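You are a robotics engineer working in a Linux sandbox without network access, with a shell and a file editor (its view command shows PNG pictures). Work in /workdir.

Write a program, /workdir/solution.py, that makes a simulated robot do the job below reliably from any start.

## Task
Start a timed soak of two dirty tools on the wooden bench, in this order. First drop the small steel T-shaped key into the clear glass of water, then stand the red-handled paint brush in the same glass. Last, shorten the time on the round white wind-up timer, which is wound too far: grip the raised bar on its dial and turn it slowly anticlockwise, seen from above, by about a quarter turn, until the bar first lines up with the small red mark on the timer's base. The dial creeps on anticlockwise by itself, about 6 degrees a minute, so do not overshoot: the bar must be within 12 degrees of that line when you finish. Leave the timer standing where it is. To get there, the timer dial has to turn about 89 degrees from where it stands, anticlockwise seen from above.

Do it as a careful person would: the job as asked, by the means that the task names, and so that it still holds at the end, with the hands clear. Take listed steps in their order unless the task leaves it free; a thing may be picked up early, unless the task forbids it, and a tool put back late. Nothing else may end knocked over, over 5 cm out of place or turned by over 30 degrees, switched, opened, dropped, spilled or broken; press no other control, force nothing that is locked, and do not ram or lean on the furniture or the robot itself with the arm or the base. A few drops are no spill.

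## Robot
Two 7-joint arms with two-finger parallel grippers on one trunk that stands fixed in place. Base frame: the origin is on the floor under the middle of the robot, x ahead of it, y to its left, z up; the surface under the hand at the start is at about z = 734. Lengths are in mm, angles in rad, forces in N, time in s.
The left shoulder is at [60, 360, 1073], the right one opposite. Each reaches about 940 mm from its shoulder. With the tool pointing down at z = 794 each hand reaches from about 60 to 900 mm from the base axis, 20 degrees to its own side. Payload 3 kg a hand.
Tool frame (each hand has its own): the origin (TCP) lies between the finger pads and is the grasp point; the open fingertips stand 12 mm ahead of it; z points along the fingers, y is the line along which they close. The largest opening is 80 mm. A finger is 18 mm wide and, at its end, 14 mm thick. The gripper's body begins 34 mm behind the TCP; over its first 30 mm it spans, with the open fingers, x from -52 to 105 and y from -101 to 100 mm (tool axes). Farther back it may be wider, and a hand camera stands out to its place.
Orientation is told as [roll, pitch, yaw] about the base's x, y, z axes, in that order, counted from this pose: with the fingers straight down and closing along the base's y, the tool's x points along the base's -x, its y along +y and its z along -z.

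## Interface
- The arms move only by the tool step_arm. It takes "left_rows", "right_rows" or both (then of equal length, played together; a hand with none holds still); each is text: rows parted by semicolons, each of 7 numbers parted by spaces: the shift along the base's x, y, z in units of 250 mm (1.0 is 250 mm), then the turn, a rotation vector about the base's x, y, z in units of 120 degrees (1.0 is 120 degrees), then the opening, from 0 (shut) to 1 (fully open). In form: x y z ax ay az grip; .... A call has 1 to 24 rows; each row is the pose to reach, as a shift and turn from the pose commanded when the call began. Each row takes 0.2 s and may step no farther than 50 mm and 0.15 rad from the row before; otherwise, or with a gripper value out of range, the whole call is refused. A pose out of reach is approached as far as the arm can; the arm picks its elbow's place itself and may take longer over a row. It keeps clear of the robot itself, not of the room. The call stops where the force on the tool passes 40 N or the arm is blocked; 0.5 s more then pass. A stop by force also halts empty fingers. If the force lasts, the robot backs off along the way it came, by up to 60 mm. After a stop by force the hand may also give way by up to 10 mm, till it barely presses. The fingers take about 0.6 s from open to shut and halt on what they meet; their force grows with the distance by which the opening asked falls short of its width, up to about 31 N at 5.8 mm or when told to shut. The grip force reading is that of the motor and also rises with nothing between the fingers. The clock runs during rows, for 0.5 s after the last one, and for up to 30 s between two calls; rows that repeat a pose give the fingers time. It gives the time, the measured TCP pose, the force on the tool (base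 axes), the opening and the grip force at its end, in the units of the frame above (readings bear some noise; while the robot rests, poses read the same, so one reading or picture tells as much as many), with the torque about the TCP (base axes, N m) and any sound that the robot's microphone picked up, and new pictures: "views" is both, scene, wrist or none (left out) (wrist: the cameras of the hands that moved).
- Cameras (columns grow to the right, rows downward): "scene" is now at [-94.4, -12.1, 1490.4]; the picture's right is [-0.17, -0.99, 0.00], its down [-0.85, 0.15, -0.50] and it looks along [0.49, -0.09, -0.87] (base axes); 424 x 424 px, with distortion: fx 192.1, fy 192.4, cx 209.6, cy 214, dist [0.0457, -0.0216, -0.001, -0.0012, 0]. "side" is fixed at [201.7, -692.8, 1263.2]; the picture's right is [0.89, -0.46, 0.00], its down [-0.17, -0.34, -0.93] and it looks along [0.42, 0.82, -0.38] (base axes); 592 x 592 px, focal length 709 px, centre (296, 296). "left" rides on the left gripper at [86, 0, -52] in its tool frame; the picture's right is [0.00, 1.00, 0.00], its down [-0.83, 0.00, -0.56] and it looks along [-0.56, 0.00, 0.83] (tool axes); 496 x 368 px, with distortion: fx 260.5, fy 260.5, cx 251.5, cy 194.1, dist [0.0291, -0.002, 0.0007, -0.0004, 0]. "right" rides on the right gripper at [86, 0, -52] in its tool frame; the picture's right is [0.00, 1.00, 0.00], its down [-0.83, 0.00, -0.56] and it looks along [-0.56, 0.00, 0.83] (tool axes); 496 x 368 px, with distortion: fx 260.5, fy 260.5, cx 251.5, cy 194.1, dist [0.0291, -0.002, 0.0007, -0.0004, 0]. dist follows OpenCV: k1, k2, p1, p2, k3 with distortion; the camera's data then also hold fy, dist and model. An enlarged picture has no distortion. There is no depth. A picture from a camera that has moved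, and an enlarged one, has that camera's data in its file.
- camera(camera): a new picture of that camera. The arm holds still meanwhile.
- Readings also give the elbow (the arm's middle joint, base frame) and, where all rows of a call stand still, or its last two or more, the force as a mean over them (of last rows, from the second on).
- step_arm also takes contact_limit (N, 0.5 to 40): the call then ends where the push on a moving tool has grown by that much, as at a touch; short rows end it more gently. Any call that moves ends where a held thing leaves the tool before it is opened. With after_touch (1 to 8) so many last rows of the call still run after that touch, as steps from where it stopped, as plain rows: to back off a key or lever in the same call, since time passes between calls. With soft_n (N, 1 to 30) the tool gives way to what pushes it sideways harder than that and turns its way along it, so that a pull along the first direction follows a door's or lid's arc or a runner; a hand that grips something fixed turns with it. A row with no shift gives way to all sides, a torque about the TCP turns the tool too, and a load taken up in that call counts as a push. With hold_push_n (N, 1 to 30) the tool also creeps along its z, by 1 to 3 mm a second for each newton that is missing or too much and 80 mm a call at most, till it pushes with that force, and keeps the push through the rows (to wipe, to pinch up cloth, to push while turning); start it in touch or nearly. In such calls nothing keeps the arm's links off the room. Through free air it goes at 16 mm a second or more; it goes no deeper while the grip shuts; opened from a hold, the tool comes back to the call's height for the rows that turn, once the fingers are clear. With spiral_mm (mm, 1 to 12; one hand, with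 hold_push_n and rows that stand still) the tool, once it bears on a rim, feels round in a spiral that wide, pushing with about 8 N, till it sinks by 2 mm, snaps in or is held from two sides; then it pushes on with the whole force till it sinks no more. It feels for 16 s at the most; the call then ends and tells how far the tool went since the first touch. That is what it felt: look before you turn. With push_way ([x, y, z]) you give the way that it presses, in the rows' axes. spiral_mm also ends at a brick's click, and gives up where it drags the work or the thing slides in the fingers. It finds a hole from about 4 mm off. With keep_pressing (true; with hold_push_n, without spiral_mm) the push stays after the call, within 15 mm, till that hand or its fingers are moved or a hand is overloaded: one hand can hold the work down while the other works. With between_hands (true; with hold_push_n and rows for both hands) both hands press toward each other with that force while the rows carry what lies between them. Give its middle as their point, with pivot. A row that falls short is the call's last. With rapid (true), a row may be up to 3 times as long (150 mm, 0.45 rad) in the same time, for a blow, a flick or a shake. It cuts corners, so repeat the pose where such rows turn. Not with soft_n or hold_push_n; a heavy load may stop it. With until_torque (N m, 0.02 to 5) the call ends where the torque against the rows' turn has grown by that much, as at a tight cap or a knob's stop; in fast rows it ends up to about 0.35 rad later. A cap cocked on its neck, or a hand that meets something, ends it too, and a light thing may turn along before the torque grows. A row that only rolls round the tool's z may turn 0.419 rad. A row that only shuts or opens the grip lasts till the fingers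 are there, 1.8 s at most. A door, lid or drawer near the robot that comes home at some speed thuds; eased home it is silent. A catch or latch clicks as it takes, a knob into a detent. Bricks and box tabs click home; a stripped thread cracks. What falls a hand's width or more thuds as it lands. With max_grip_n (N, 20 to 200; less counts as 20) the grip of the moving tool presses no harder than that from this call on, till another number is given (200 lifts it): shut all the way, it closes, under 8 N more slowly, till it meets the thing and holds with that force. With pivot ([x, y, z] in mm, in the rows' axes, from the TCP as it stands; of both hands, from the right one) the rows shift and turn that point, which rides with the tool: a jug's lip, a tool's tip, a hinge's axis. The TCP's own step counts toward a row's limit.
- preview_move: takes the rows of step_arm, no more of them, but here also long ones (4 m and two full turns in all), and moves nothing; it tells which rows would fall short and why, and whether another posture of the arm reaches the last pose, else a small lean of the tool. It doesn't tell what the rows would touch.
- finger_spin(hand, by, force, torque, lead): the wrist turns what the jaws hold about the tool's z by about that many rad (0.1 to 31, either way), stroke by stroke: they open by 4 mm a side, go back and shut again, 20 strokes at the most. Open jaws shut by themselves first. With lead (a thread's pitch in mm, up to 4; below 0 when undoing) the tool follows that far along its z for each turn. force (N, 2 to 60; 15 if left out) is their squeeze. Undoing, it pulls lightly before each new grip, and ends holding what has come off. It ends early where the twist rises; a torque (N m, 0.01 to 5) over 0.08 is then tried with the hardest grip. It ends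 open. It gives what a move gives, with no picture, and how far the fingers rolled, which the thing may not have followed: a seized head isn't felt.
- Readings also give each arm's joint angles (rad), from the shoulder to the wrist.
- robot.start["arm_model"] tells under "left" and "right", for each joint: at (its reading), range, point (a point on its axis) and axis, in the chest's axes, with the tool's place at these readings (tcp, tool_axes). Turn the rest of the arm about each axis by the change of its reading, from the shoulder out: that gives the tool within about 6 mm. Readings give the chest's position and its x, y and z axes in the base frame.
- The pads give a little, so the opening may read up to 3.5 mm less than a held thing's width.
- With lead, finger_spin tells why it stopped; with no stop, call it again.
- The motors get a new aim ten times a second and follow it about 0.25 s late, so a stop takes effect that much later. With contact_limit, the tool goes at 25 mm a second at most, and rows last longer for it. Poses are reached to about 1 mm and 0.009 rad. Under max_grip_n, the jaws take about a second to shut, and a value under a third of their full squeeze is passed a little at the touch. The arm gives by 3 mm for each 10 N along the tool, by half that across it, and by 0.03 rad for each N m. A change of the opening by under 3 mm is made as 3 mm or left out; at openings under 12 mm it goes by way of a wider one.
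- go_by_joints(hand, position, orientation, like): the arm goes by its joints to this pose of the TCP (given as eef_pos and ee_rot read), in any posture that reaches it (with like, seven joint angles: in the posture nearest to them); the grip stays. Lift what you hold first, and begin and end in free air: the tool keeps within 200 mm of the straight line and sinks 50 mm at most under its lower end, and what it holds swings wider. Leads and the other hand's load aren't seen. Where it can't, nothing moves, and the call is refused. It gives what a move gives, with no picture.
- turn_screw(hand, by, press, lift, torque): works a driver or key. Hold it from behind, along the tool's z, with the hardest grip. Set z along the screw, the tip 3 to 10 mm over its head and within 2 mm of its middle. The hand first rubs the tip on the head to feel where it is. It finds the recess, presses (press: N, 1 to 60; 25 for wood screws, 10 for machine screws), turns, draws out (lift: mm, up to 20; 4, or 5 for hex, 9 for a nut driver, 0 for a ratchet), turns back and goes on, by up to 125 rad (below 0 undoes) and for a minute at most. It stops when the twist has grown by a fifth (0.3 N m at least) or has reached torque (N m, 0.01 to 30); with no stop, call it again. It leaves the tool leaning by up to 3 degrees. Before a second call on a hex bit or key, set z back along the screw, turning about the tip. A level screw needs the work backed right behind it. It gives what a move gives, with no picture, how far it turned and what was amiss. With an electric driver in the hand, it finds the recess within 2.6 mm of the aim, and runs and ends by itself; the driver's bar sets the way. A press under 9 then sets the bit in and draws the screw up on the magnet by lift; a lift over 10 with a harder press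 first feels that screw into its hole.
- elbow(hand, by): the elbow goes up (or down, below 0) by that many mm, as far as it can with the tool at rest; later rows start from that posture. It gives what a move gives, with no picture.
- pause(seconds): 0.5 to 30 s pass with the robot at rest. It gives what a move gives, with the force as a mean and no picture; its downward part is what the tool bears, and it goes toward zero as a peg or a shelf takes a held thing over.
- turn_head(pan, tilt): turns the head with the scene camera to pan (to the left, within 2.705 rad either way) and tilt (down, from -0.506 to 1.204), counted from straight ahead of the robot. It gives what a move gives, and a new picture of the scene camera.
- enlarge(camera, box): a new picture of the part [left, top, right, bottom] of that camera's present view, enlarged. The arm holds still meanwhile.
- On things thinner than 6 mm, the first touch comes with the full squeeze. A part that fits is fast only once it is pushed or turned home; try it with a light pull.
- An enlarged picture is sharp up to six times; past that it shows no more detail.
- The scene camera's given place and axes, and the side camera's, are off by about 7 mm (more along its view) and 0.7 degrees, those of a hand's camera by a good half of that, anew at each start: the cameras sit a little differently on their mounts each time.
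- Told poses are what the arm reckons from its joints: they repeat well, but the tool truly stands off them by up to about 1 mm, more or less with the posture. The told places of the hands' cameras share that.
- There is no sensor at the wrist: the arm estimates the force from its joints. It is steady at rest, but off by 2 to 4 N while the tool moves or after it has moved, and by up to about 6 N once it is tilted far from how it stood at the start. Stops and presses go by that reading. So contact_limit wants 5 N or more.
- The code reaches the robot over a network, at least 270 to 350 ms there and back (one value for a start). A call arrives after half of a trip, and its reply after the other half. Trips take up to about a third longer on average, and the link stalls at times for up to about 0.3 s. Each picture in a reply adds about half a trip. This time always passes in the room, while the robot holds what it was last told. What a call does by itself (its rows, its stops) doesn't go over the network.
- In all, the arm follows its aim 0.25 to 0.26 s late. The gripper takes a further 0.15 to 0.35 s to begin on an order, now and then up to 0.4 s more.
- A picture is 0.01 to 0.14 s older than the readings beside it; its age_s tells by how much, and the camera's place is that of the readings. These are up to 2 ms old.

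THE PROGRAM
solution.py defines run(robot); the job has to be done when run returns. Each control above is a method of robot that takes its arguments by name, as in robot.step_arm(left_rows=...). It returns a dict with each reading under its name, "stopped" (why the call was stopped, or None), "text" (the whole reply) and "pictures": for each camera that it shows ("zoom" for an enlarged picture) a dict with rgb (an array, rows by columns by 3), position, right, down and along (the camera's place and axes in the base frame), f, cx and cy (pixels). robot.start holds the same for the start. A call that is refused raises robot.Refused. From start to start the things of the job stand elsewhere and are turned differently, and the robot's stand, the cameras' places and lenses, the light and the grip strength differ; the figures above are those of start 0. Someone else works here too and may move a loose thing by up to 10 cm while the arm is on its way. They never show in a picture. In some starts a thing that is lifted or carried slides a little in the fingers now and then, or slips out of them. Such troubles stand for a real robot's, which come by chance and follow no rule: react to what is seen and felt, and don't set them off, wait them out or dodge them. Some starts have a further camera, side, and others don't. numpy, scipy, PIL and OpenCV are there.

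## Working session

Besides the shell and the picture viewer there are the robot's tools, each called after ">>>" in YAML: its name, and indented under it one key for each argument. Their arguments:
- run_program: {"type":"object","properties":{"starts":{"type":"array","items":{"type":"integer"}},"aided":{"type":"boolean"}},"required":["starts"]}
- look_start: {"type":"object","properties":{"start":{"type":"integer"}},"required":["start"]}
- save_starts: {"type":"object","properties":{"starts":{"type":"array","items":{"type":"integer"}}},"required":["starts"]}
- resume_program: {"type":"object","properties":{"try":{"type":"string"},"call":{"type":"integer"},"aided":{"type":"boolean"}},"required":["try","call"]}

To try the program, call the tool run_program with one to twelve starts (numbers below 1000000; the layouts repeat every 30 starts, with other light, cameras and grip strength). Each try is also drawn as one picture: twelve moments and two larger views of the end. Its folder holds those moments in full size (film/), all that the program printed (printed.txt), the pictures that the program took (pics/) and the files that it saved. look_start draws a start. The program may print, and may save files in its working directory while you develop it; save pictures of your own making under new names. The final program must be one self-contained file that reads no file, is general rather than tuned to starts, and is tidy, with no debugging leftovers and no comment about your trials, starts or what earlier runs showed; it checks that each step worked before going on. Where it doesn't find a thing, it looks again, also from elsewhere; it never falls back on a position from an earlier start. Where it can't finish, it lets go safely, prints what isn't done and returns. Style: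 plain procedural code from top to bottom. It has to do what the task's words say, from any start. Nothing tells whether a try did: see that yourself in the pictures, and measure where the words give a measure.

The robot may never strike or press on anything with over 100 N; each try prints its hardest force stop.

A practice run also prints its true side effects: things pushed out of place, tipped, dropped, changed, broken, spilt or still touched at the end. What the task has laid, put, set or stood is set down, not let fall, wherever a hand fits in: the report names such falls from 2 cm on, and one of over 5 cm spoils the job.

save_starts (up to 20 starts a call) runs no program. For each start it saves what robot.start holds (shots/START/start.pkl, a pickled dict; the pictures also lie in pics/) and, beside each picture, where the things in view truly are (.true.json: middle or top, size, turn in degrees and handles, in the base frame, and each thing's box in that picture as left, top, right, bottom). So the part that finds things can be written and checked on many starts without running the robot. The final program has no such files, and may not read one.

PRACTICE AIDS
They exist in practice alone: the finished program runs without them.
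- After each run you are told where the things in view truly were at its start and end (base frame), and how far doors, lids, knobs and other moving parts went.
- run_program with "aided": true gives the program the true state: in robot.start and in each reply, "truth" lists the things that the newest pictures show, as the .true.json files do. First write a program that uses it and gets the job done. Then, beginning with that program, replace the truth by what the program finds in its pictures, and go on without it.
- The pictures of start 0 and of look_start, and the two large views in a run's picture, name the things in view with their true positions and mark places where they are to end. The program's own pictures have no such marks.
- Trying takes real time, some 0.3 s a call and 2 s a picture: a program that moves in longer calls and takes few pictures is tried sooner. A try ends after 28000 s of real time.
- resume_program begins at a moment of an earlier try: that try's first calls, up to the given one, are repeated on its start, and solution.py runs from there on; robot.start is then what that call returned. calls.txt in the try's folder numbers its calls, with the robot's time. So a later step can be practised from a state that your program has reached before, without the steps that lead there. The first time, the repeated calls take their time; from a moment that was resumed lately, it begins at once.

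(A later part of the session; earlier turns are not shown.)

```bash
cd /workdir && sed -n 1,520p solution.py
```

```text
"""Drop the key into the glass, stand the brush in it, and turn the timer's bar to its red mark."""
import contextlib
import itertools

import cv2
import numpy as np
from scipy import ndimage as ndi
from scipy.optimize import least_squares
from scipy.spatial.transform import Rotation as Rot

HANDS = ("right", "left")
SIDE = {"right": -1, "left": 1}
UP = np.array([0.0, 0.0, 1.0])
FINGERS_DOWN = np.diag([-1.0, 1.0, -1.0])
BENCH_Z = 734.0
FIRST_LOOK_Y = 15.0                        # the search starts on the bench straight ahead
TRAVEL = 230.0                             # height over the bench at which a hand clears everything
CARRY = 300.0                              # the same for a hand from which the brush may hang
PAD_MIDDLE = np.array([-1.5, 45.9, 3.0])   # middle of an open finger's pad as its camera sees it, in tool axes
CAMERA_AT, CAMERA_SLANT = np.array([86.0, 0.0, -52.0]), np.radians(34)
CAMERA_AXES = np.array([[0, -0.829, -0.559], [1, 0, 0], [0, -0.559, 0.829]])
UPPER_ARM, FOREARM, WRIST_OFFSET, WRIST_TO_TCP, WRIST_RADIUS = 326.0, 393.0, 88.0, 207.0, 90.0
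GLASS_RADIUS, GLASS_HEIGHT = 40.0, 92.0
DIAL_RADIUS, DIAL_TOP, BAR_TOP, MARK_TOP = 36.0, 32.5, 38.0, 24.5
BRUSH_LENGTH, HANDLE_LENGTH, HANDLE_HALF_THICK = 196.0, 128.0, 4.5
HANDLE_HALF_WIDTH = np.array([[0, 5, 10, 15, 20, 30, 40, 50, 70, 90, 100, 110, 115, 120, 128],   # from the handle's tip
                              [1, 4, 6.3, 8, 9, 10, 10.3, 10, 8.5, 7, 7.5, 10, 14.5, 18.5, 19]])


class Unfinished(Exception):
    """A step of the job could not be done."""


def heading(angle):
    return np.stack([np.cos(angle), np.sin(angle), np.zeros_like(angle)], -1)


def wrapped(angle, period=2 * np.pi):
    return (angle + period / 2) % period - period / 2


def unit(vector):
    return vector / np.linalg.norm(vector, axis=-1, keepdims=True)


def combinations(*choices):
    return np.array(list(itertools.product(*choices)), float).T


# Moving the arms

def tool_axes(yaw, pitch=0.0, roll=0.0):
    """Fingers down, then pitched away from the camera's side, then turned to the yaw."""
    angles = np.stack(np.broadcast_arrays(roll, -pitch, yaw), -1)
    return Rot.from_euler("xyz", angles).as_matrix() @ FINGERS_DOWN


def pose(job, hand):
    turn = Rot.from_euler("xyz", job["reading"][hand + "_ee_rot"]).as_matrix()
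    return np.array(job["reading"][hand + "_eef_pos"], float), turn @ FINGERS_DOWN


def shoulder(hand):
    return np.array([60.0, 360.0 * SIDE[hand], 1073.0])


def width(job, hand):
    return job["reading"][hand + "_gripper_width"]


def swing_twist(hand, axes):
    """The tool's lean, and its turn about itself counted within the range of the wrist."""
    normal = np.cross(-UP, axes[:, 2])
    swing = normal / max(np.linalg.norm(normal), 1e-9) * np.arctan2(np.linalg.norm(normal), -axes[2, 2])
    rest = Rot.from_rotvec(-swing).as_matrix() @ axes @ FINGERS_DOWN
    middle = -SIDE[hand] * np.radians(80)
    return np.array([swing[0], swing[1], middle + wrapped(np.arctan2(rest[1, 0], rest[0, 0]) - middle)])


def path_through(hand, poses, step, turn):
    """Poses no more than step (mm) and turn (rad) apart, from the first of the given ones through the others."""
    path = []
    for (p0, axes0), (p1, axes1) in zip(poses, poses[1:]):
        a0, a1 = swing_twist(hand, axes0), swing_twist(hand, axes1)
        count = int(max(1, np.ceil(np.linalg.norm(p1 - p0) / step), np.ceil(np.linalg.norm(a1 - a0) / turn)))
        for share in np.arange(1, count + 1) / count:
            a = a0 + share * (a1 - a0)
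            path.append((p0 + share * (p1 - p0), Rot.from_rotvec([a[0], a[1], 0]).as_matrix() @ tool_axes(a[2])))
    return path


def rows_for(job, hand, path):
    p0, axes0 = pose(job, hand)
    grip = job["opening"][hand] / 80
    rows = [[*(p - p0) / 250, *Rot.from_matrix(axes @ axes0.T).as_rotvec() / np.radians(120), grip] for p, axes in path]
    return {hand + "_rows": ";".join(" ".join(f"{value:.5f}" for value in row) for row in rows)}


def move(job, hand, *poses, step=45.0, turn=0.125, **options):
    """Moves the hand through the poses; tells whether it got there."""
    while poses:
        path = path_through(hand, [pose(job, hand), *poses], step, turn)
        path, poses = path[:22], path[22:]
        job["reading"] = job["robot"].step_arm(**rows_for(job, hand, path), **options)
        p, axes = pose(job, hand)
        if job["reading"]["stopped"] or np.linalg.norm(p - path[-1][0]) > 20 or np.abs(axes - path[-1][1]).max() > 0.15:
            return False
    return True


def set_grip(job, hand, opening, **options):
    job["opening"][hand] = float(opening)
    move(job, hand, pose(job, hand), **options)


def raised(job, place, height=TRAVEL):
    """The pose straight above a pose, at least at that height over the bench."""
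    p, axes = place
    return np.array([p[0], p[1], max(p[2], job["z"] + height)]), axes


def off_wall(job, p, gap):
    return p - np.r_[job["wall"][0], 0] * max(0.0, gap - room_from_wall(job, p[None]))


def way_over(job, hand, place, height=TRAVEL):
    """The poses that lead at a safe height to straight above a pose; the hand turns where it clears the wall."""
    ends = [raised(job, pose(job, hand), height), raised(job, place, height)]
    turning = angles_between(ends[0][1], ends[1][1]) > 0.2
    detour = [(off_wall(job, p, 130), axes) for p, axes in ends if turning and room_from_wall(job, p[None]) < 130]
    return ends[0], *detour, ends[1]


def unwind(job, hand):
    """Turns a wrist that has flipped over back to its usual posture, high over the bench."""
    joints = job["reading"][hand + "_joint angles"]
    if joints[5] < 0 and abs(joints[4]) > 1.5:
        p, axes = raised(job, pose(job, hand), CARRY)
        move(job, hand, (p, axes))
        position = [float(job["wall"][1] - 240), float(p[1]), float(job["z"] + CARRY + 20)]
        with contextlib.suppress(job["robot"].Refused):
            job["reading"] = job["robot"].go_by_joints(hand=hand, position=position, like=job["posture"][hand],
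                                                       orientation=[0.0, 0.0, -0.8 * SIDE[hand]])


def park(job, hand):
    unwind(job, hand)
    p, axes = pose(job, hand)
    rest = np.array([job["wall"][1] - 340, 450 * SIDE[hand], job["z"] + 320])
    if np.linalg.norm(p - rest) > 10:
        twist = SIDE[hand] * np.clip(SIDE[hand] * swing_twist(hand, axes)[2], -2.6, 0)
        move(job, hand, *way_over(job, hand, (rest, tool_axes(twist))))


def make_way(job, hand):
    """Gets the other hand out of the way, and this one ready to move."""
    park(job, HANDS[hand == "right"])
    unwind(job, hand)


def travel(job, hand, place):
    make_way(job, hand)
    move(job, hand, *way_over(job, hand, place), place)


# Pictures

def make_view(job, hand, picture):
    """A hand camera's picture without distortion, with the fingers masked out and the colour cast removed."""
    K = np.array([[picture["f"], 0, picture["cx"]], [0, picture.get("fy", picture["f"]), picture["cy"]], [0, 0, 1.0]])
    rgb = np.ascontiguousarray(picture["rgb"])
    mask = np.full(rgb.shape[:2], 255, np.uint8)
    row, col = np.mgrid[:rgb.shape[0], :rgb.shape[1]]
    if picture.get("dist") is not None:
        maps = cv2.initUndistortRectifyMap(K, np.array(picture["dist"], float), None, K, rgb.shape[1::-1], cv2.CV_32FC1)
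        rgb = cv2.remap(rgb, *maps, cv2.INTER_CUBIC, borderMode=cv2.BORDER_REPLICATE)
        mask = cv2.remap(mask, *maps, cv2.INTER_NEAREST)
        a, b = np.abs(col - K[0, 2]) / K[0, 0] + (80 - width(job, hand)) / 165, (row - K[1, 2]) / K[1, 1]
        mask[(b > 0.25) & (a > 0.29) & (b > 0.25 + 0.8 * (a - 0.68))] = 0
    if hand not in job["gain"]:
        job["gain"][hand] = grey_gain(rgb, K)
    u, _, w = np.linalg.svd(np.stack([picture["right"], picture["down"], picture["along"]], 1))
    told = (np.array(picture["position"], float), u @ w)
    p, R = mounted(told, job["mount"][hand])
    rgb = np.clip(rgb * job["gain"][hand], 0, 255).astype(np.uint8)
    logs = np.log(cv2.GaussianBlur(rgb.astype(np.float32), (0, 0), 0.7) + 12)
    tones = np.dstack([logs.mean(2), logs[..., 0] - logs[..., 2], logs[..., 0] - logs[..., 1], mask / np.float32(255)])
    wood = ((tones[..., 2] > 0.115) & (tones[..., 2] < 0.45) & (mask > 0)).astype(np.float32)
    return {"rgb": rgb, "mask": mask, "tones": tones, "wood": wood, "K": K, "told": told, "p": p, "R": R,
            "hand": hand, "tool": pose(job, hand)}


def grey_gain(rgb, K):
    """The colour gains that make the open fingers' pads grey."""
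    samples = []
    for side in (-1, 1):
        col, row = (K @ [0.49 * side, 0.46, 1])[:2].astype(int)
        window = rgb[row - 25:row + 25, col - 25:col + 25].reshape(-1, 3).astype(float)
        low, high = np.percentile(window.mean(1), [10, 50])
        samples.append(window[(window.mean(1) >= low) & (window.mean(1) <= high)])
    colour = np.vstack(samples).mean(0)
    return colour.mean() / colour


def mounted(told, mount):
    return told[0] + told[1] @ mount[:3], told[1] @ Rot.from_rotvec(mount[3:] / 200).as_matrix()


def look(job, hand):
    view = make_view(job, hand, job["robot"].camera(camera=hand)["pictures"][hand])
    job["lens"][hand] = view["K"]
    return view


def look_closely(job, hand, point, radius):
    """An enlarged view of what lies within the radius of the point."""
    tcp, axes = pose(job, hand)
    p, R = mounted((tcp + axes @ CAMERA_AT, axes @ CAMERA_AXES), job["mount"][hand])
    col, row = project({"p": p, "R": R, "K": job["lens"][hand]}, point)
    half = np.clip(job["lens"][hand][0, 0] * radius / ((point - p) @ R[:, 2]), 32, 150)
    col, row = np.clip(col, half * 4 / 3, 495 - half * 4 / 3), np.clip(row, half, 367 - half)
    box = [int(col - half * 4 / 3), int(row - half), int(col + half * 4 / 3), int(row + half)]
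    return make_view(job, hand, job["robot"].enlarge(camera=hand, box=box)["pictures"]["zoom"])


def viewpoint(point, yaw, slant, distance, ahead=0.0):
    """The tool pose whose camera sees the point from that slant off the vertical, ahead (rad) of its picture's middle."""
    camera = point + distance * (UP * np.cos(slant) - heading(yaw) * np.sin(slant))
    axes = tool_axes(yaw, slant - ahead - CAMERA_SLANT)
    return camera - axes @ CAMERA_AT, axes


def project(view, points):
    q = (np.asarray(points, float) - view["p"]) @ view["R"] @ view["K"].T
    return q[..., :2] / np.maximum(q[..., 2:], 1.0)


def sample(image, cells):
    """The image's values at fractional [row, column] places."""
    return ndi.map_coordinates(image, np.moveaxis(cells, -1, 0), order=1, mode="nearest")


def camera_rays(view, pixels):
    pixels = np.asarray(pixels, float)
    return np.concatenate([pixels, np.ones_like(pixels[..., :1])], -1) @ np.linalg.inv(view["K"]).T


def make_grid(low, high, step):
    low = np.array(low[:2], float)
    return {"low": low, "step": step, "shape": tuple(int(n) for n in np.ceil((np.array(high[:2]) - low) / step))}


def cell_to_xy(grid, cells):
    return grid["low"] + grid["step"] * np.asarray(cells, float)


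def xy_to_cell(grid, xy):
    return (np.asarray(xy, float)[..., :2] - grid["low"]) / grid["step"]


def grid_xy(grid):
    return cell_to_xy(grid, np.moveaxis(np.indices(grid["shape"]), 0, -1))


def top_view(view, image, grid, z, mode=cv2.INTER_LINEAR):
    """The image laid on the level z: rows run along the base's x, columns along its y."""
    s, offset = grid["step"], np.r_[grid["low"], z] - view["p"]
    H = view["K"] @ view["R"].T @ np.array([[0, s, offset[0]], [s, 0, offset[1]], [0, 0, offset[2]]])
    return cv2.warpPerspective(image, H, grid["shape"][::-1], flags=mode | cv2.WARP_INVERSE_MAP)


def median_layer(layers):
    """The median of top views whose last channel tells where they see anything, and how many see each cell."""
    seen = np.array(layers)[..., -1:] > 0.99
    ranked, count = np.sort(np.where(seen, np.array(layers)[..., :-1], np.float32(9)), 0), seen.sum(0)
    middle = np.take_along_axis(ranked, np.array([np.maximum(count - 1, 0) // 2, count // 2]), 0).mean(0)
    return middle * (count > 0), count[..., 0]


def usual_tones(views, grid, z):
    return median_layer([top_view(v, v["tones"], grid, z) for v in views])


def agreement(layers):
    """How alike the fine patterns of the top views are, which is high where a surface lies at their level."""
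    patterns, count = [], 0
    for layer in layers:
        seen = cv2.erode((layer[..., 3] > 0.99).astype(np.float32), np.ones((5, 5)))
        fine = layer[..., 0] - cv2.blur(np.ascontiguousarray(layer[..., 0]), (5, 5))
        patterns.append(seen * fine / np.sqrt(cv2.blur(fine * fine, (5, 5)) + 0.012 ** 2))
        count = count + seen
    return cv2.blur((sum(patterns) ** 2 - sum(p * p for p in patterns)) / np.maximum(count * (count - 1), 12), (3, 3))


# Calibrating the hand cameras

def pad_pixels(views):
    """Middles of the two dark finger pads, which stay put while the background changes."""
    bright = np.max([cv2.GaussianBlur(v["rgb"].max(2).astype(np.float32), (0, 0), 0.7) for v in views], 0)
    found = []
    for side in (-1, 1):
        left, top = (views[0]["K"] @ [0.47 * side, 0.45, 1])[:2].astype(int) - 60
        window = bright[top:top + 130, left:left + 120]
        labels, _ = ndi.label(ndi.binary_opening(window < np.percentile(window, [8, 45]).mean(), iterations=2))
        row, col = ndi.center_of_mass(labels == 1 + np.argmax(np.bincount(labels.ravel(), minlength=2)[1:]))
        found.append([left + col, top + row])
    return np.array(found)


def match_views(views, grid, z):
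    """Pairs of views that show the same spot, and the rays along which they see it."""
    sift = cv2.SIFT_create(nfeatures=700, contrastThreshold=0.012, edgeThreshold=7, enable_precise_upscale=True)
    features = []
    for v in views:
        grey = top_view(v, cv2.cvtColor(v["rgb"], cv2.COLOR_RGB2GRAY), grid, z, cv2.INTER_CUBIC)
        grey = (255 * (grey / 255) ** 0.7).astype(np.uint8)
        seen = cv2.erode(top_view(v, v["mask"], grid, z, cv2.INTER_NEAREST), np.ones((15, 15)))
        spots = sorted({(*k.pt, k.size, k.octave) for k in sift.detect(grey, seen) if k.size < 12})
        spots, looks = sift.compute(grey, [cv2.KeyPoint(x, y, size, 0, 0, octave) for x, y, size, octave in spots])
        if len(spots) > 2:
            xy = cell_to_xy(grid, [k.pt[::-1] for k in spots])
            features.append((len(features), v, xy, looks, camera_rays(v, project(v, np.c_[xy, np.full(len(xy), z)]))))
    pairs, rays_a, rays_b = [], [], []
    for (i, _, xy_a, looks_a, a), (j, _, xy_b, looks_b, b) in itertools.combinations(features, 2):
        unlike = (looks_a ** 2).sum(1)[:, None] + (looks_b ** 2).sum(1) - 2 * looks_a @ looks_b.T
        unlike[np.linalg.norm(xy_a[:, None] - xy_b, axis=2) > 45] = 1e6
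        best, two = unlike.argmin(1), np.partition(unlike, 1, axis=1)
        good = (two[:, 0] < 0.5 * two[:, 1]) & (two[:, 0] < 260 ** 2) & (unlike.argmin(0)[best] == np.arange(len(best)))
        pairs += [(i, j)] * good.sum()
        rays_a.append(a[good])
        rays_b.append(b[best[good]])
    return [f[1] for f in features], *np.array(pairs).T, np.vstack(rays_a), np.vstack(rays_b)


def calibrate(job, views):
    """Finds how the hand cameras truly sit, from matched spots and the finger pads."""
    middle = np.mean([v["tool"][0] for v in views], 0)
    grid = make_grid(middle - [260, 420, 0], middle + [300, 420, 0], 1.0)
    used, first, second, rays_a, rays_b = match_views(views, grid, job["z"] + 10)
    owners = [[v for v in views if v["hand"] == hand] for hand in HANDS]
    pad_rays = [camera_rays(own[0], pad_pixels(own)) for own in owners]

    def ray_gaps(x):
        places = [mounted(v["told"], x.reshape(2, 6)[HANDS.index(v["hand"])]) for v in used]
        p, R = np.array([q[0] for q in places]), np.array([q[1] for q in places])
        a, b = np.einsum("nij,nj->ni", R[first], rays_a), np.einsum("nij,nj->ni", R[second], rays_b)
        return ((p[second] - p[first]) * unit(np.cross(a, b) + 1e-9)).sum(1)

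    def pad_errors(x):
        errors = []
        for own, rays, mount in zip(owners, pad_rays, x.reshape(2, 6)):
            p, R = mounted(own[-1]["told"], mount)
            tcp, axes = own[-1]["tool"]
            pads = (tcp + PAD_MIDDLE * [[1, -1, 1], [1, 1, 1]] @ axes.T - p) @ R
            errors.append((pads - rays * pads[:, 2:])[:, :2].ravel())
        return np.concatenate(errors)

    x, spread = np.zeros(12), np.tile([3, 3, 3, 1.2, 1.2, 1.2], 2)
    for scale in (4, 2, 1, 0.6, 0.5, 0.5):
        weight = 1 / (1 + (ray_gaps(x) / scale) ** 2)
        pad_weight = 15 / (1 + (pad_errors(x) / (3 * scale)) ** 2) * (scale < 4)
        x = least_squares(lambda q: np.r_[ray_gaps(q) * weight, pad_errors(q) * pad_weight, q / spread],
                          x, method="lm", max_nfev=40).x
    job["mount"] = dict(zip(HANDS, x.reshape(2, 6)))
    for v in views:
        v["p"], v["R"] = mounted(v["told"], job["mount"][v["hand"]])


# The bench and what stands on it

def find_wall(job, views, step):
    """The wall's normal and distance: the line behind which the wood ends for good."""
    grid = make_grid([max(v["tool"][0][0] for v in views) - 80, -600], [1200, 600], step)
    seen = sum(top_view(v, v["tones"], grid, job["z"])[..., 3] for v in views)
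    wood = sum(top_view(v, v["wood"], grid, job["z"]) for v in views)
    xy, wood = grid_xy(grid)[seen > 0.99], wood[seen > 0.99] / seen[seen > 0.99]
    best = (8000 / step ** 2, None, None)
    for angle in np.radians(np.r_[-20:-3:1.0, -3:3:0.25, 3:21:1.0]):
        normal = heading(angle)[:2]
        before = np.cumsum(np.bincount(np.clip(xy @ normal / step + 0.5, 0, None).astype(int), wood - 0.4, 1))
        stretch = before - np.minimum.accumulate(before)
        if stretch.max() > best[0]:
            best = (stretch.max(), normal, (stretch.argmax() + 0.5) * step)
    if best[1] is not None:
        job["wall"] = best[1:]
    return best[1] is not None


def bench_grid(job, views, step):
    """A grid over the stretch of bench that the views cover."""
    normal, distance = job["wall"]
    ends = np.mean([v["tool"][0][1] for v in views]) + np.array([-330, 330])
    wall = (distance - ends * normal[1]) / normal[0]
    return make_grid([wall.min() - (distance - job["front"]) - 70, ends[0]], [wall.max() + 10, ends[1]], step)


def measure_bench(job):
    """Refines the bench's height and the wall, and finds the front edge: the strongest line that runs along the wall."""
    job["front"] = job["wall"][1] - 380
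    views, grid = job["views"], bench_grid(job, job["views"], 1.5)
    wood = np.mean([top_view(v, v["wood"], grid, job["z"]) for v in views], 0) > 0.6
    levels = job["z"] + np.arange(-15, 16, 1.5)
    sharpness = np.array([(agreement([top_view(v, v["tones"], grid, z) for v in views]) * wood).mean() for z in levels])
    job["z"] = np.average(levels, weights=np.maximum(sharpness - 0.7 * sharpness.max(), 0) + 1e-12)
    find_wall(job, views, 2.0)
    tones, count = usual_tones(views, grid, job["z"])
    rise = np.clip(np.gradient(tones, axis=0) * [1, 2, 4], -0.1, 0.1)[count > 2]
    rows = (grid_xy(grid)[count > 2] @ job["wall"][0] / 1.5).astype(int)
    lines = sum(np.abs(np.bincount(rows, rise[:, k])) for k in range(3))
    job["front"] = 1.5 * (0.5 + ndi.uniform_filter1d(lines, 3)[:int((job["wall"][1] - 150) / 1.5)].argmax())


def survey(job, y):
    """New views from all round the stretch of bench at that y, by both hands."""
    normal, distance = job["wall"]
    job["views"], job["heights"] = [], None
    for hand in HANDS[::-1]:
        centre = (distance - 170) * normal + (y + 65 * SIDE[hand]) * np.array([-normal[1], normal[0]])
        arm = centre - shoulder(hand)[:2]
        centre -= unit(arm) * max(0.0, np.linalg.norm(arm) - 740)
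        ring = [(-45, -12, 30), (10, 5, 45), (60, -10, 30), (115, -5, 40), (170, -22, 10), (225, -15, 25)]
        if -SIDE[hand] * swing_twist(hand, pose(job, hand)[1])[2] > np.pi / 2:
            ring.reverse()
        job["opening"][hand] = 80.0
        for yaw, pitch, back in ring:
            yaw = -SIDE[hand] * np.radians(yaw)
            travel(job, hand, (np.r_[centre, job["z"] + TRAVEL] - back * heading(yaw), tool_axes(yaw, np.radians(pitch))))
            job["views"].append(look(job, hand))


def level_cost(views, grid, z):
    """How badly the views agree that the level z is a surface, and how many see bare wood through it."""
    layers = np.array([top_view(v, v["tones"], grid, z) for v in views])
    seen = (layers[..., 3] > 0.99).astype(np.float32)
    count, tones = seen.sum(0), layers[..., :3] * seen[..., None]
    off = np.minimum(np.abs(tones - tones.sum(0) / np.maximum(count, 1)[..., None]) @ np.float32([0.6, 1, 1]), 0.5)
    cost = 1.5 * ((off * seen).sum(0) + 0.9) / (count + 2) - agreement(layers)
    return cost, sum(top_view(v, v["wood"], grid, z) for v in views)


def smoothest_levels(cost):
    """Semi-global matching: the level of each cell that is cheap and like its neighbours'."""
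    total = np.zeros_like(cost)
    for axis in (1, 2):
        lines, sums = np.ascontiguousarray(np.moveaxis(cost, axis, 0)), np.moveaxis(total, axis, 0)
        for order in (range(len(lines)), reversed(range(len(lines)))):
            path = np.zeros_like(lines[0])
            for i in order:
                best = np.minimum(path, 1.0)
                best[1:] = np.minimum(best[1:], path[:-1] + 0.08)
                best[:-1] = np.minimum(best[:-1], path[1:] + 0.08)
                path = lines[i] + best
                path -= path.min(0)
                sums[i] += path
    return total.argmin(0)


def measure_heights(job):
    """A map of how high things stand on the surveyed stretch of bench, without the glass."""
    grid = bench_grid(job, job["views"], 1.5)
    levels = np.arange(0, 104, 2.0)
    cost, wood = np.array([level_cost(job["views"], grid, job["z"] + z) for z in levels]).swapaxes(0, 1)
    cost[1:] += 0.4 * np.minimum(wood[1:], 3) + 0.1 * np.clip(np.cumsum(np.minimum(wood, 1), 0)[1:] - 8, 0, 10)
    heights = ndi.median_filter(levels[smoothest_levels(cost)], 3)
    cells = grid_xy(grid)
    depth = cells @ job["wall"][0]
    heights[(depth < job["front"] + 3) | (depth > job["wall"][1] - 12)] = 0
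    heights[np.linalg.norm(cells - job["glass"], axis=2) < GLASS_RADIUS + 4] = 0
    return grid, heights


def map_obstacles(job, xy, target):
    """Maps the distance to the things that stand round a place; what lies under the target's points is struck off for good."""
    grid, heights = job["heights"] = job["heights"] or measure_heights(job)
    tops, last = np.zeros(grid["shape"]), np.array(grid["shape"]) - 1
    np.maximum.at(tops, tuple(np.clip(np.round(xy_to_cell(grid, target)), 0, last).astype(int).T), target[:, 2] - job["z"] + 14)
    heights[heights < ndi.grey_dilation(tops, 5)] = 0
    low, high = [np.clip(xy_to_cell(grid, xy + side), 0, last).astype(int) for side in (-165, 165)]
    near = heights[low[0]:high[0] + 1, low[1]:high[1] + 1]
    near = ndi.grey_opening(np.where(near > 4, ndi.grey_closing(near, 13), 0), 3)[..., None]
    solid = (near >= np.arange(0, 120, 1.5)) & (near > 0)
    distances = (ndi.distance_transform_edt(~solid) - ndi.distance_transform_edt(solid)) * 1.5 - 0.75
    job["obstacles"] = (cell_to_xy(grid, low), distances.astype(np.float32))


# Finding the things

def ring_scores(image, grid, inner, outer):
    """The image's mean over a ring round each cell, in each of eight sectors."""
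    half = int(outer / grid["step"]) + 1
    x, y = np.mgrid[-half:half + 1, -half:half + 1] * grid["step"]
    ring = np.clip(np.minimum(np.hypot(x, y) - inner, outer - np.hypot(x, y)) / grid["step"] + 0.5, 0, 1)
    sector = np.round(np.arctan2(y, x) / (np.pi / 4)) % 8
    kernels = [ring * (sector == k) for k in range(8)]
    return np.array([cv2.filter2D(image, -1, kernel / kernel.sum(), borderType=cv2.BORDER_CONSTANT) for kernel in kernels])


def peak(scores, grid):
    cell = np.array(np.unravel_index(scores.argmax(), scores.shape))
    near = cell + combinations([-1, 0, 1], [-1, 0, 1]).T
    weights = sample(scores, near) - sample(scores, near).min() + 1e-9
    return cell_to_xy(grid, weights @ near / weights.sum()), scores.max()


def find_glass(job, views, grid, sectors=slice(1, 6)):
    """The middle of the glass, by the thin ring of its rim; the sectors that count are ranked from the faintest."""
    layers, box = [], np.ones((7, 7))
    for v in views:
        layer = top_view(v, v["tones"], grid, job["z"] + GLASS_HEIGHT - 1)
        grey, seen = np.ascontiguousarray(layer[..., 0]), np.ascontiguousarray(layer[..., 3])
        line = cv2.morphologyEx(grey, cv2.MORPH_BLACKHAT, box) + 0.5 * cv2.morphologyEx(grey, cv2.MORPH_TOPHAT, box)
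        layers.append(np.dstack([np.minimum(line / 0.35, 1), cv2.erode(seen, box)]))
    lines = median_layer(layers)[0][..., 0]
    r = GLASS_RADIUS - 1.5
    scores = ring_scores(lines, grid, r - 1, r + 1) - ring_scores(lines, grid, r + 3, r + 6)
    xy, score = peak(np.pad(np.sort(scores, 0)[sectors].mean(0)[35:-35, 35:-35], 35), grid)
    return xy if score > 0.2 else None


def find_timer(job, views, grid):
```

```bash
cd /workdir && sed -n 520,960p solution.py
```

```text
def find_timer(job, views, grid):
    """The middle of the timer, by its white dial."""
    tones, count = usual_tones(views, grid, job["z"] + DIAL_TOP)
    white = (tones[..., 0] - 2 * np.abs(tones[..., 2])) * (count > 0)
    r = DIAL_RADIUS
    face = np.minimum(ring_scores(white, grid, r - 4, r - 1), ring_scores(white, grid, 5, r - 4).min(0))
    scores = face - ring_scores(white, grid, r + 1, r + 4)
    xy, score = peak(np.sort(scores, 0)[1:5].mean(0) * (ndi.minimum_filter(count, int(70 / grid["step"])) > 0), grid)
    return xy if score > 0.5 else None


def key_pattern():
    """Points on and round the key, whose head lies toward +x, and their brightness and greyness."""
    u, v = np.mgrid[-38:38.1:1.0, -20:20.1:1.0]
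    shaft, shank, head = [np.clip(np.minimum(np.minimum(u - a, b - u), half - np.abs(v)) + 0.5, 0, 1)
                          for a, b, half in ((-30.5, -6.5, 1.7), (-6.5, 24, 2.6), (24, 30.5, 13))]
    near = (ndi.distance_transform_edt(shaft + shank + head < 0.5) < 6) & ((u + v) % 2 == 0)
    bright, grey = shank - 0.2 * shaft - head, -0.7 * shaft - shank - 0.7 * head
    patterns = [ndi.gaussian_filter(image, 0.9)[near] for image in (bright, grey)]
    return (u + 1j * v)[near], [unit(pattern - pattern.mean()) for pattern in patterns]


def key_likeness(tones, grid, places, pattern, every=1):
    """How well the key fits at each of the places (x, y, angle)."""
    points, (bright, grey) = pattern
    xy = places[:, :1] + 1j * places[:, 1:2] + np.exp(1j * places[:, 2:]) * points[::every]
    cells = xy_to_cell(grid, np.stack([xy.real, xy.imag], -1))
    total = 0
    for channel, expected, share, noise in ((0, bright, 0.4, 0.03), (2, grey, 0.6, 0.008)):
        values = sample(tones[..., channel], cells)
        values -= values.mean(1, keepdims=True)
        total += share * values @ unit(expected[::every]) / np.sqrt((values ** 2 + noise ** 2).sum(1))
    return total


def find_key(job, views, grid, height=4.0):
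    """The middle of the key and the direction of its head."""
    tones, count = usual_tones(views, grid, job["z"] + height)
    strip = cv2.morphologyEx(np.minimum(tones[..., 2], 0.3), cv2.MORPH_BLACKHAT, np.ones((11, 11)))
    strip *= ndi.minimum_filter(count, 11) >= min(len(views), 3)
    cells = np.argwhere((strip == ndi.maximum_filter(strip, 3)) & (strip > 0.02))
    cells = cells[np.argsort(-strip[tuple(cells.T)])[:250]]
    if len(cells) == 0:
        return None
    which, angle, along = combinations(range(len(cells)), np.radians(np.arange(0, 360, 10)), [-14, -6, 2])
    places = np.c_[cell_to_xy(grid, cells[which.astype(int)]) + along[:, None] * heading(angle)[:, :2], angle]
    pattern = key_pattern()
    places = places[np.argsort(-key_likeness(tones, grid, places, pattern, 5))[:12]]
    for size in (2, 2, 1, 1, 0.5, 0.25):
        tried = places[:, None] + size * combinations([-1, 0, 1], [-1, 0, 1], [-0.04, 0, 0.04]).T
        scores = key_likeness(tones, grid, tried.reshape(-1, 3), pattern).reshape(len(places), -1)
        places = tried[np.arange(len(places)), scores.argmax(1)]
    x, y, angle = places[scores.max(1).argmax()]
    return (np.array([x, y, job["z"] + height]), heading(angle)) if scores.max() > 0.6 else None


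def redness(view):
    """Where the view is red, not orange or brown; the limit sinks where glare makes the red pale."""
    over_blue, over_green = view["tones"][..., 1], view["tones"][..., 2]
    limit = np.clip(0.13 + ndi.maximum_filter(over_green, 7) / 2, 0.37, 0.6)
    return ((over_green > limit) & (over_blue > limit - 0.14) & (over_blue < 2 * over_green - 0.35)).astype(np.uint8)


def handle_half_width(along):
    return np.interp(along, *HANDLE_HALF_WIDTH)


def handle_errors(views, depths, tip, axis, across):
    """How far (mm) the handle's two edges and its middle are, in each view, from fitting the red; hidden parts count little."""
    along = np.r_[np.arange(4, HANDLE_LENGTH - 3, 5), 0, 0, 0, [HANDLE_LENGTH] * 3]
    half = handle_half_width(along) * ((along > 0) & (along < HANDLE_LENGTH))
    middles, errors = tip + along[:, None] * axis, []
    for view, depth in zip(views, depths):
        side = unit(np.cross(axis, middles[12] - view["p"]))
        reach = np.hypot(half * (side @ across), np.minimum(half, HANDLE_HALF_THICK) * (side @ np.cross(axis, across)))
        points = middles + np.multiply.outer([-1, 1, 0], reach)[..., None] * side
        cells = project(view, points)[..., ::-1]
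        seen = (sample(view["mask"], cells) > 254) & (cells > 1).all(-1) & (cells < np.array(depth.shape) - 2).all(-1)
        gaps = sample(depth, cells) * ((points - view["p"]) @ view["R"][:, 2]) / view["K"][0, 0]
        gaps[2] = np.maximum(gaps[2] + 0.7 * np.minimum(reach, 8), 0)
        hidden = np.clip((0.13 - sample(view["tones"][..., 2], cells)) / 0.08, 0, 1)
        errors.append(np.where(seen, gaps + hidden * (np.minimum(gaps, 1.5 + 0.1 * gaps) - gaps), np.nan))
    return np.hstack(errors)


def fit_brush(job, views, guesses, least=0.42):
    """The brush (tip of the handle, direction of the bristles, direction of its width) that fits the red best."""
    depths = [(ndi.distance_transform_edt(1 - red) - 0.5) * (1 - red) - (ndi.distance_transform_edt(red) - 0.5) * red
              for red in map(redness, views)]
    best = (least, None)
    for tip, axis, across in guesses:
        def brush(x):
            turn = Rot.from_rotvec(x[3:] / 60).as_matrix()
            return tip + x[:3] + 60 * (axis - turn @ axis), turn @ axis, turn @ across

        def misfit(x, scale):
            errors = np.nan_to_num(handle_errors(views, depths, *brush(x)), nan=1).ravel()
            sideways = np.array([x[:3] @ across, x[3:] @ np.cross(axis, across)])
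            softened = np.sign(errors) * scale * np.sqrt(np.log1p((errors / scale) ** 2))
            return np.r_[softened, 0.02 * x, 0.5 * x[3:] @ axis, sideways]

        x = np.zeros(6)
        for scale in (8, 3, 1):
            x = least_squares(misfit, x, args=(scale,), max_nfev=12).x
        errors = handle_errors(views, depths, *brush(x))
        shares = (np.abs(np.nan_to_num(errors, nan=9)) < 1.5).sum(1) / np.where(np.isnan(errors), 0.25, 1).sum(1)
        score = min(shares[:2].mean(), shares[2])
        if score > best[0] and (brush(x)[0] + np.outer([0, BRUSH_LENGTH], brush(x)[1]))[:, 2].min() > job["z"] - 10:
            best = (score, brush(x))
    return best[1]


def find_brush(job, views, grid):
    """The brush, wherever most views see something long and red; the fewer the views, the better it has to fit."""
    grid = make_grid(grid["low"], cell_to_xy(grid, grid["shape"]), 4.0)
    levels = job["z"] + np.arange(2, 190, 4.0)
    images = [np.dstack([redness(v), v["mask"] > 0]).astype(np.float32) for v in views]
    votes = np.stack([sum(top_view(v, image, grid, z) for v, image in zip(views, images)) for z in levels], 2)
    labels, count = ndi.label(votes[..., 0] > np.maximum(2.5, 0.65 * votes[..., 1]), np.ones((3, 3, 3)))
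    guesses = []
    for label in 1 + np.argsort(-np.bincount(labels.ravel(), minlength=2)[1:])[:min(count, 3)]:
        cells = np.argwhere(labels == label)
        points = np.c_[cell_to_xy(grid, cells[:, :2]), levels[cells[:, 2]]]
        axis = np.linalg.svd(points - points.mean(0), full_matrices=False)[2][0]
        if np.ptp(points @ axis) > 55:
            across = unit(np.cross(UP, axis) + 1e-6)
            guesses += [(points.mean(0) - 66 * way * axis, way * axis, way * across) for way in (1, -1)]
    return fit_brush(job, views, guesses, 0.42 if len(views) > 6 else 0.55)


def read_dial(job, view, xy):
    """From a close view of the timer: its axis, the bar's direction, and the red mark's direction if it shows."""
    xy = find_timer(job, [view], make_grid(xy - 62, xy + 62, 1.0))
    if xy is None:
        return None
    grid = make_grid(xy - 48, xy + 48, 0.25)
    grey = top_view(view, np.ascontiguousarray(view["tones"][..., 0]), grid, job["z"] + BAR_TOP)
    radius = np.linalg.norm(grid_xy(grid) - xy, axis=2)
    dot = (radius < 6) & (grey < np.median(grey[radius < 20]) - 0.7)
    if dot.sum() < 40:
        return None
    centre = cell_to_xy(grid, ndi.center_of_mass(dot))
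    angles = np.radians(np.arange(0, 180, 0.5))
    along, across = np.r_[-15:-3.9:0.5, 4:15.1:0.5], np.arange(-7, 7.1, 0.5)
    points = (centre[0] + 1j * centre[1]) + np.exp(1j * angles)[:, None, None] * (along[:, None] + 1j * across)
    section = sample(grey, xy_to_cell(grid, np.stack([points.real, points.imag], -1))).mean(1)
    bar = angles[(np.diff(section, axis=1) ** 2).sum(1).argmax()]
    offsets = grid_xy(grid) - centre
    red = top_view(view, redness(view).astype(np.float32), grid, job["z"] + MARK_TOP) > 0.5
    labels, _ = ndi.label(red & (np.linalg.norm(offsets, axis=2) < 46))
    sizes = np.bincount(labels.ravel(), minlength=2)[1:] * grid["step"] ** 2
    sizes[sizes > 70] = 0
    x, y = offsets[labels == 1 + sizes.argmax()].mean(0) if sizes.max() > 5 else (0, 0)
    return centre, bar, np.arctan2(y, x) if 35 < np.hypot(x, y) < 43 else None


# Planning where a hand fits

def block(low, high, step, far_low=None, far_high=None):
    """Points on a box's surface; with far_low and far_high, its end of least z has other x and y bounds."""
    low, high = np.array(low, float), np.array(high, float)
    shares = combinations(*[np.linspace(0, 1, int(n) + 1) for n in np.ceil((high - low) / step)]).T
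    shares = shares[((shares == 0) | (shares == 1)).any(1)]
    points = low + shares * (high - low)
    if far_low is not None:
        far = np.array(far_low) + shares[:, :2] * (np.array(far_high) - far_low)
        points[:, :2] += (far - points[:, :2]) * (1 - shares[:, 2:])
    return points


def body_points():
    """The outside of a gripper's body, its camera and the wrist, in tool axes."""
    camera = block([-12.5] * 3, [12.5] * 3, 9) @ CAMERA_AXES.T + [93, 0, -64]
    wrist = [radius * heading(np.arange(16) * np.pi / 8) + [0, 0, z]
             for radius, z in ((45, -108), (45, -140), (50, -180), (55, -220), (55, -260))]
    return np.vstack([block([-19, -103, -100], [19, 101, -34], [10, 8, 11], [-30, -103], [30, 101]),
                      block([-52, -17, -81], [-29, 17, -44], 9), camera, np.linspace([30, 0, -89], [82, 0, -68], 8), *wrist,
                      block([-8, -111, -125], [8, -100, -80], 16), block([-62, 20, -140], [20, 88, -112], 28)])


def finger_points(openings):
    """The outside of the two fingers at each of the openings, in tool axes."""
    one = np.vstack([block([-9, 0, -6], [9, 14, 11], [4.5, 5, 6]),
                     block([-10.5, 4, -23], [10.5, 14, -6], [5.3, 5, 6], [-10.5, 10], [10.5, 25]),
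                     block([-10.5, 10, -34], [10.5, 25, -23], 11)]) + np.multiply.outer(openings, [0, 0.5, 0])[:, None]
    return np.concatenate([one, one * [1, -1, 1]], 1)


def placed(points, places, axes):
    return (points @ axes.swapaxes(-1, -2) + places[..., None, :]).astype(np.float32)


def room_from_things(job, points):
    low, distances = job["obstacles"]
    cells = np.round((points - np.float32([*low, job["z"]])) / 1.5).astype(np.int32)
    inside = np.clip(cells, 0, np.array(distances.shape, np.int32) - 1)
    return (distances[inside[..., 0], inside[..., 1], inside[..., 2]] + np.abs(cells - inside).max(-1) * 1.5).min(-1)


def room_from_glass(job, points):
    """The gap to the glass and to the handle that sticks out of it, taken as upright columns."""
    room = np.inf
    for x, y, top, radius in [(*job["glass"], job["z"] + GLASS_HEIGHT, GLASS_RADIUS), *job["handle"]]:
        out, over = np.hypot(points[..., 0] - x, points[..., 1] - y) - radius, points[..., 2] - top
        room = np.minimum(room, np.hypot(np.maximum(out, 0), np.maximum(over, 0)) + np.minimum(np.maximum(out, over), 0))
    return room.min(-1)


def room_from_wall(job, points):
    return job["wall"][1] - 3 - (points[..., :2] @ job["wall"][0]).max(-1)


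def room_for_hand(job, places, axes, openings):
    """The least gap (mm) between the hand and its surroundings at each of the poses."""
    body, gaps = body_points(), []
    for part in np.array_split(np.arange(len(places)), 1 + len(places) // 200):
        trunk = placed(body, places[part], axes[part])
        both = np.concatenate([trunk, placed(finger_points(openings[part]), places[part], axes[part])], 1)
        gaps.append(np.min([room_from_things(job, both), room_from_glass(job, both) - 2.5, room_from_wall(job, both),
                            trunk[..., 2].min(1) - job["z"]], 0))
    return np.concatenate(gaps)


def wrist_places(hand, places, axes):
    """Where the forearm ends at each of the poses, and the direction from there to the tool's axis."""
    along = axes[..., 2]
    arm = places - WRIST_TO_TCP * along - shoulder(hand)
    across = unit(arm - (arm * along).sum(-1, keepdims=True) * along)
    return shoulder(hand) + arm - WRIST_OFFSET * across, across


def room_for_wrist(job, hand, places, axes):
    return room_from_glass(job, wrist_places(hand, places, axes)[0][:, None]) - WRIST_RADIUS


def reach_to_spare(hand, places, axes):
    """Roughly how far (mm) the poses lie within the arm's reach and the range of its wrist."""
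    wrist, across = wrist_places(hand, places, axes)
    turn = SIDE[hand] * np.arctan2((across * axes[..., 1]).sum(-1), -(across * axes[..., 0]).sum(-1))
    slack = UPPER_ARM + FOREARM - 7 - np.linalg.norm(wrist - shoulder(hand), axis=-1)
    return np.minimum(slack, 150 * (np.abs(wrapped(turn - 0.785 + np.pi)) - 0.33))


def wrist_strain(hand, places, axes):
    """Above zero where the tool comes near to the line of the forearm, so that the wrist may flip over."""
    along = axes[..., 2]
    arm = places - WRIST_TO_TCP * along - shoulder(hand)
    out = unit(arm * [1, 1, 0])
    arm = arm - WRIST_OFFSET * out
    length = np.linalg.norm(arm, axis=-1)
    bend = np.arccos(np.minimum((length ** 2 + FOREARM ** 2 - UPPER_ARM ** 2) / (2 * FOREARM * length), 1))
    slope = np.arcsin(-arm[..., 2] / length) + bend
    return np.maximum(0.35 + (along * out).sum(-1) * np.sin(slope) + along[..., 2] * np.cos(slope), 0)


def in_reach(job, hand, *poses):
    path = path_through(hand, [pose(job, hand), *poses], 300, 0.7)
    return "short" not in job["robot"].preview_move(**rows_for(job, hand, path[-24:]))["text"]


def angles_between(axes, other):
    return np.arccos(np.clip(((axes * other).sum((-2, -1)) - 1) / 2, -1, 1))


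def best_reachable(job, merits, axes, spare, route):
    """The hand and number of the best choice whose route (a list of poses) that hand can follow; merits and spare are by hand."""
    ranks = np.array([merits[hand] + 0.02 * np.minimum(spare[hand], 80) + 3 * np.minimum(spare[hand], 0) for hand in HANDS])
    brought_near = set()
    for _ in range(24):
        which, number = np.unravel_index(ranks.argmax(), ranks.shape)
        hand = HANDS[which]
        if ranks[which, number] < -40:
            break
        make_way(job, hand)
        reachable = in_reach(job, hand, *route(number))
        if not reachable and hand not in brought_near and spare[hand][number] > 20:
            brought_near.add(hand)
            travel(job, hand, route(number)[0])
            reachable = in_reach(job, hand, *route(number))
        if reachable:
            job["hand"] = hand
            return hand, number
        ranks[which, (angles_between(axes, axes[number]) < 0.45) & (spare[hand] < spare[hand][number] + 6)] = -np.inf
    raise Unfinished("no hand can get there")


def tcp_height(pitch):
    """How high the TCP stands over what the fingertips touch."""
    return 12.5 * np.cos(pitch) + 9.3 * np.abs(np.sin(pitch))


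def room_from_outline(outline, places, axes, openings):
    """The least gap between the fingertips and the outline of the thing that is to go between them."""
    x, y, z = np.moveaxis((outline - places[:, None]) @ axes, -1, 0)
    out = np.stack([np.abs(x) - 9, np.abs(np.abs(y) - openings[:, None] / 2 - 7) - 7, z - 12])
    return (np.linalg.norm(np.maximum(out, 0), axis=0) + np.minimum(out.max(0), 0)).min(1)


def grasp_choices(job, origin, axis, outline, half_width, alongs, skews, pitches, slacks, lead=0.0):
    """Ways to take a long thing across its axis: their poses, openings and gaps.

    The fingers come down at a start that lies lead (mm) short of their place.
    """
    along, skew, pitch, left, right = combinations(alongs, np.radians(skews), np.radians(pitches), slacks, slacks)
    yaw = np.arctan2(axis[1], axis[0]) + skew
    span = (half_width(along) + 8 * np.abs(np.sin(skew))) / np.abs(np.cos(skew))
    middles = origin + along[:, None] * axis
    places = middles + heading(yaw + np.pi / 2) * (left - right)[:, None] / 2
    places[:, 2] = np.where(middles[:, 2] < job["z"] + 15, job["z"], middles[:, 2] - 3) + tcp_height(pitch)
    axes, openings = tool_axes(yaw, pitch), 2 * span + left + right
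    starts = places - lead * axis * [1, 1, 0]
    room = np.minimum(room_for_hand(job, starts, axes, openings), 1.5 * room_from_outline(outline, starts, axes, openings))
    if lead:
        room = np.minimum(room, room_for_hand(job, places, axes, openings) + 3)
    return {"along": along, "skew": wrapped(skew, np.pi), "pitch": pitch, "yaw": yaw, "middle": middles,
            "start": starts, "place": places, "axes": axes, "opening": openings, "room": room}


# What the three steps share

def look_at(job, hand, point, turn, slant, distance, height):
    """Points the hand's camera at the point, turned about that much from how it stands, with the TCP at that height at least."""
    make_way(job, hand)
    wanted = swing_twist(hand, pose(job, hand)[1])[2] + turn
    yaws = sorted([wanted, *-SIDE[hand] * np.radians(np.arange(-50, 225, 15))], key=lambda yaw: abs(yaw - wanted))
    for extra, yaw in itertools.product((0, 0.25), yaws):
        p, axes = raised(job, viewpoint(point, yaw, slant + extra, distance, np.radians(-10)), height)
        clear = room_from_wall(job, placed(np.vstack([body_points(), job["load"]]), p, axes)) > 15
        if clear and -1.2 < -SIDE[hand] * yaw < 4.0 and reach_to_spare(hand, p, axes) > 10 and wrist_strain(hand, p, axes) == 0:
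            move(job, hand, *way_over(job, hand, (p, axes), height), step=35)
            return


def glance(job, xy):
    """Four new views of a place on the bench, by the hand that works."""
    hand, views = job["hand"], []
    job["opening"][hand] = 80.0
    for corner in ([-45, 65], [45, 65], [45, -65], [-45, -65]):
        look_at(job, hand, np.r_[xy[:2] + corner, job["z"]], 0, np.radians(15), 300, TRAVEL)
        views.append(look(job, hand))
    return views


def search(job, finder, name, left=None):
    """Finds a thing in the survey, or round the place that it has left; else in new surveys from there and from either side."""
    middle = FIRST_LOOK_Y if left is None else (left[1] + job["glass"][1]) / 2
    for shift in (None, 0, 230, -230):
        if shift is not None:
            survey(job, middle + shift)
        views = glance(job, left) if shift is None and left is not None else job["views"]
        grid = bench_grid(job, views, 1.0)
        if shift is not None or left is not None:
            glass = find_glass(job, views, grid)
            if glass is not None:
                job["glass"] = glass
        found = finder(job, views, grid)
        if found is not None:
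            return found
    raise Unfinished(f"the {name} was not found")


def locate_glass(job, hand, height):
    """Finds the glass again from above with this hand's camera, from other sides and from higher up if need be."""
    views = []
    for turn, distance in ((0, 150), (0.5, 270), (-1.2, 270), (2.2, 270), (1.2, 270)):
        look_at(job, hand, np.r_[job["glass"], job["z"] + GLASS_HEIGHT], turn, np.radians(20), distance, height)
        views.append(look(job, hand))
        found = find_glass(job, views, make_grid(job["glass"] - 170, job["glass"] + 170, 1.0))
        if found is not None:
            job["glass"] = found
            return
    raise Unfinished("the glass was not found")


def glass_in_place(job, view):
    """Whether the view shows a good part of the rim where it was seen last."""
    found = find_glass(job, [view], make_grid(job["glass"] - 70, job["glass"] + 70, 1.0), slice(5, 8))
    return found is not None and np.linalg.norm(found - job["glass"]) < 6


def touch_down(job, hand, place, axes):
    """Lowers the hand until it touches or is well below the place; tells whether nothing blocked its way there."""
    ups = [up for up in range(7, -10, -2) if place[2] + up < pose(job, hand)[0][2]]
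    move(job, hand, *[(place + up * UP, axes) for up in ups], step=10, contact_limit=6)
    if pose(job, hand)[0][2] < place[2] + 3.2 + 0.5 * len(job["blocked"]):
        return True
    job["blocked"].append((place, axes))
    return False


def holds(job, hand):
    return job["opening"][hand] == 0 and width(job, hand) > 1.2


def choose_grasp(job, choices, merits, liked):
    """The best grasp in reach, and its number; its hand is brought over it, open."""
    starts, places, axes = choices["start"], choices["place"], choices["axes"]
    spare = {hand: reach_to_spare(hand, np.array([starts, places, places + 200 * UP]), axes).min(0) for hand in HANDS}
    for start, turn in job["blocked"]:
        merits = merits - 4 * ((np.linalg.norm(starts - start, axis=1) < 8) & (angles_between(axes, turn) < 0.13))
    merits = {hand: merits + liked.get(hand, 0) - 5 * wrist_strain(hand, places, axes)
              + np.minimum(room_for_wrist(job, hand, starts, axes), 0) for hand in HANDS}
    hand, n = best_reachable(job, merits, axes, spare,
                             lambda n: [raised(job, (starts[n], axes[n])), (starts[n], axes[n]), (places[n], axes[n])])
    job["opening"][hand] = 80.0
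    travel(job, hand, raised(job, (starts[n], axes[n]), 130))
    return (hand, starts[n], places[n], axes[n], choices["opening"][n]), n


def pick_up(job, grasp, widths, height):
    """Takes hold of a thing from above and lifts the hand to that height; tells whether the thing is in it."""
    hand, start, place, axes, opening = job["grasp"] = grasp
    set_grip(job, hand, opening)
    move(job, hand, (np.r_[start[:2], pose(job, hand)[0][2]], axes))
    for _ in range(3):
        if not touch_down(job, hand, start, axes):
            break
        move(job, hand, (np.r_[place[:2], pose(job, hand)[0][2] + 0.2], axes), step=4)
        level = pose(job, hand)[0][2]
        set_grip(job, hand, 0, max_grip_n=200)
        if widths[0] < width(job, hand) < widths[1]:
            break
        rode_over = pose(job, hand)[0][2] > level + 0.7
        set_grip(job, hand, opening)
        if not rode_over:
            job["blocked"].append((start, axes))
            break
    move(job, hand, (pose(job, hand)[0] + 30 * UP, axes), step=6)
    move(job, hand, raised(job, pose(job, hand), height if holds(job, hand) else 140), step=25)
    return holds(job, hand)


def put_back(job):
    """Sets a thing that is still held down where it was taken from."""
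    job["load"] = np.zeros((0, 3))
    if job["grasp"] is not None and holds(job, job["grasp"][0]):
        hand, _, place, axes, opening = job["grasp"]
        make_way(job, hand)
        move(job, hand, *way_over(job, hand, (place, axes), CARRY), step=25, turn=0.1)
        touch_down(job, hand, place + 6 * UP, axes)
        set_grip(job, hand, opening)
```

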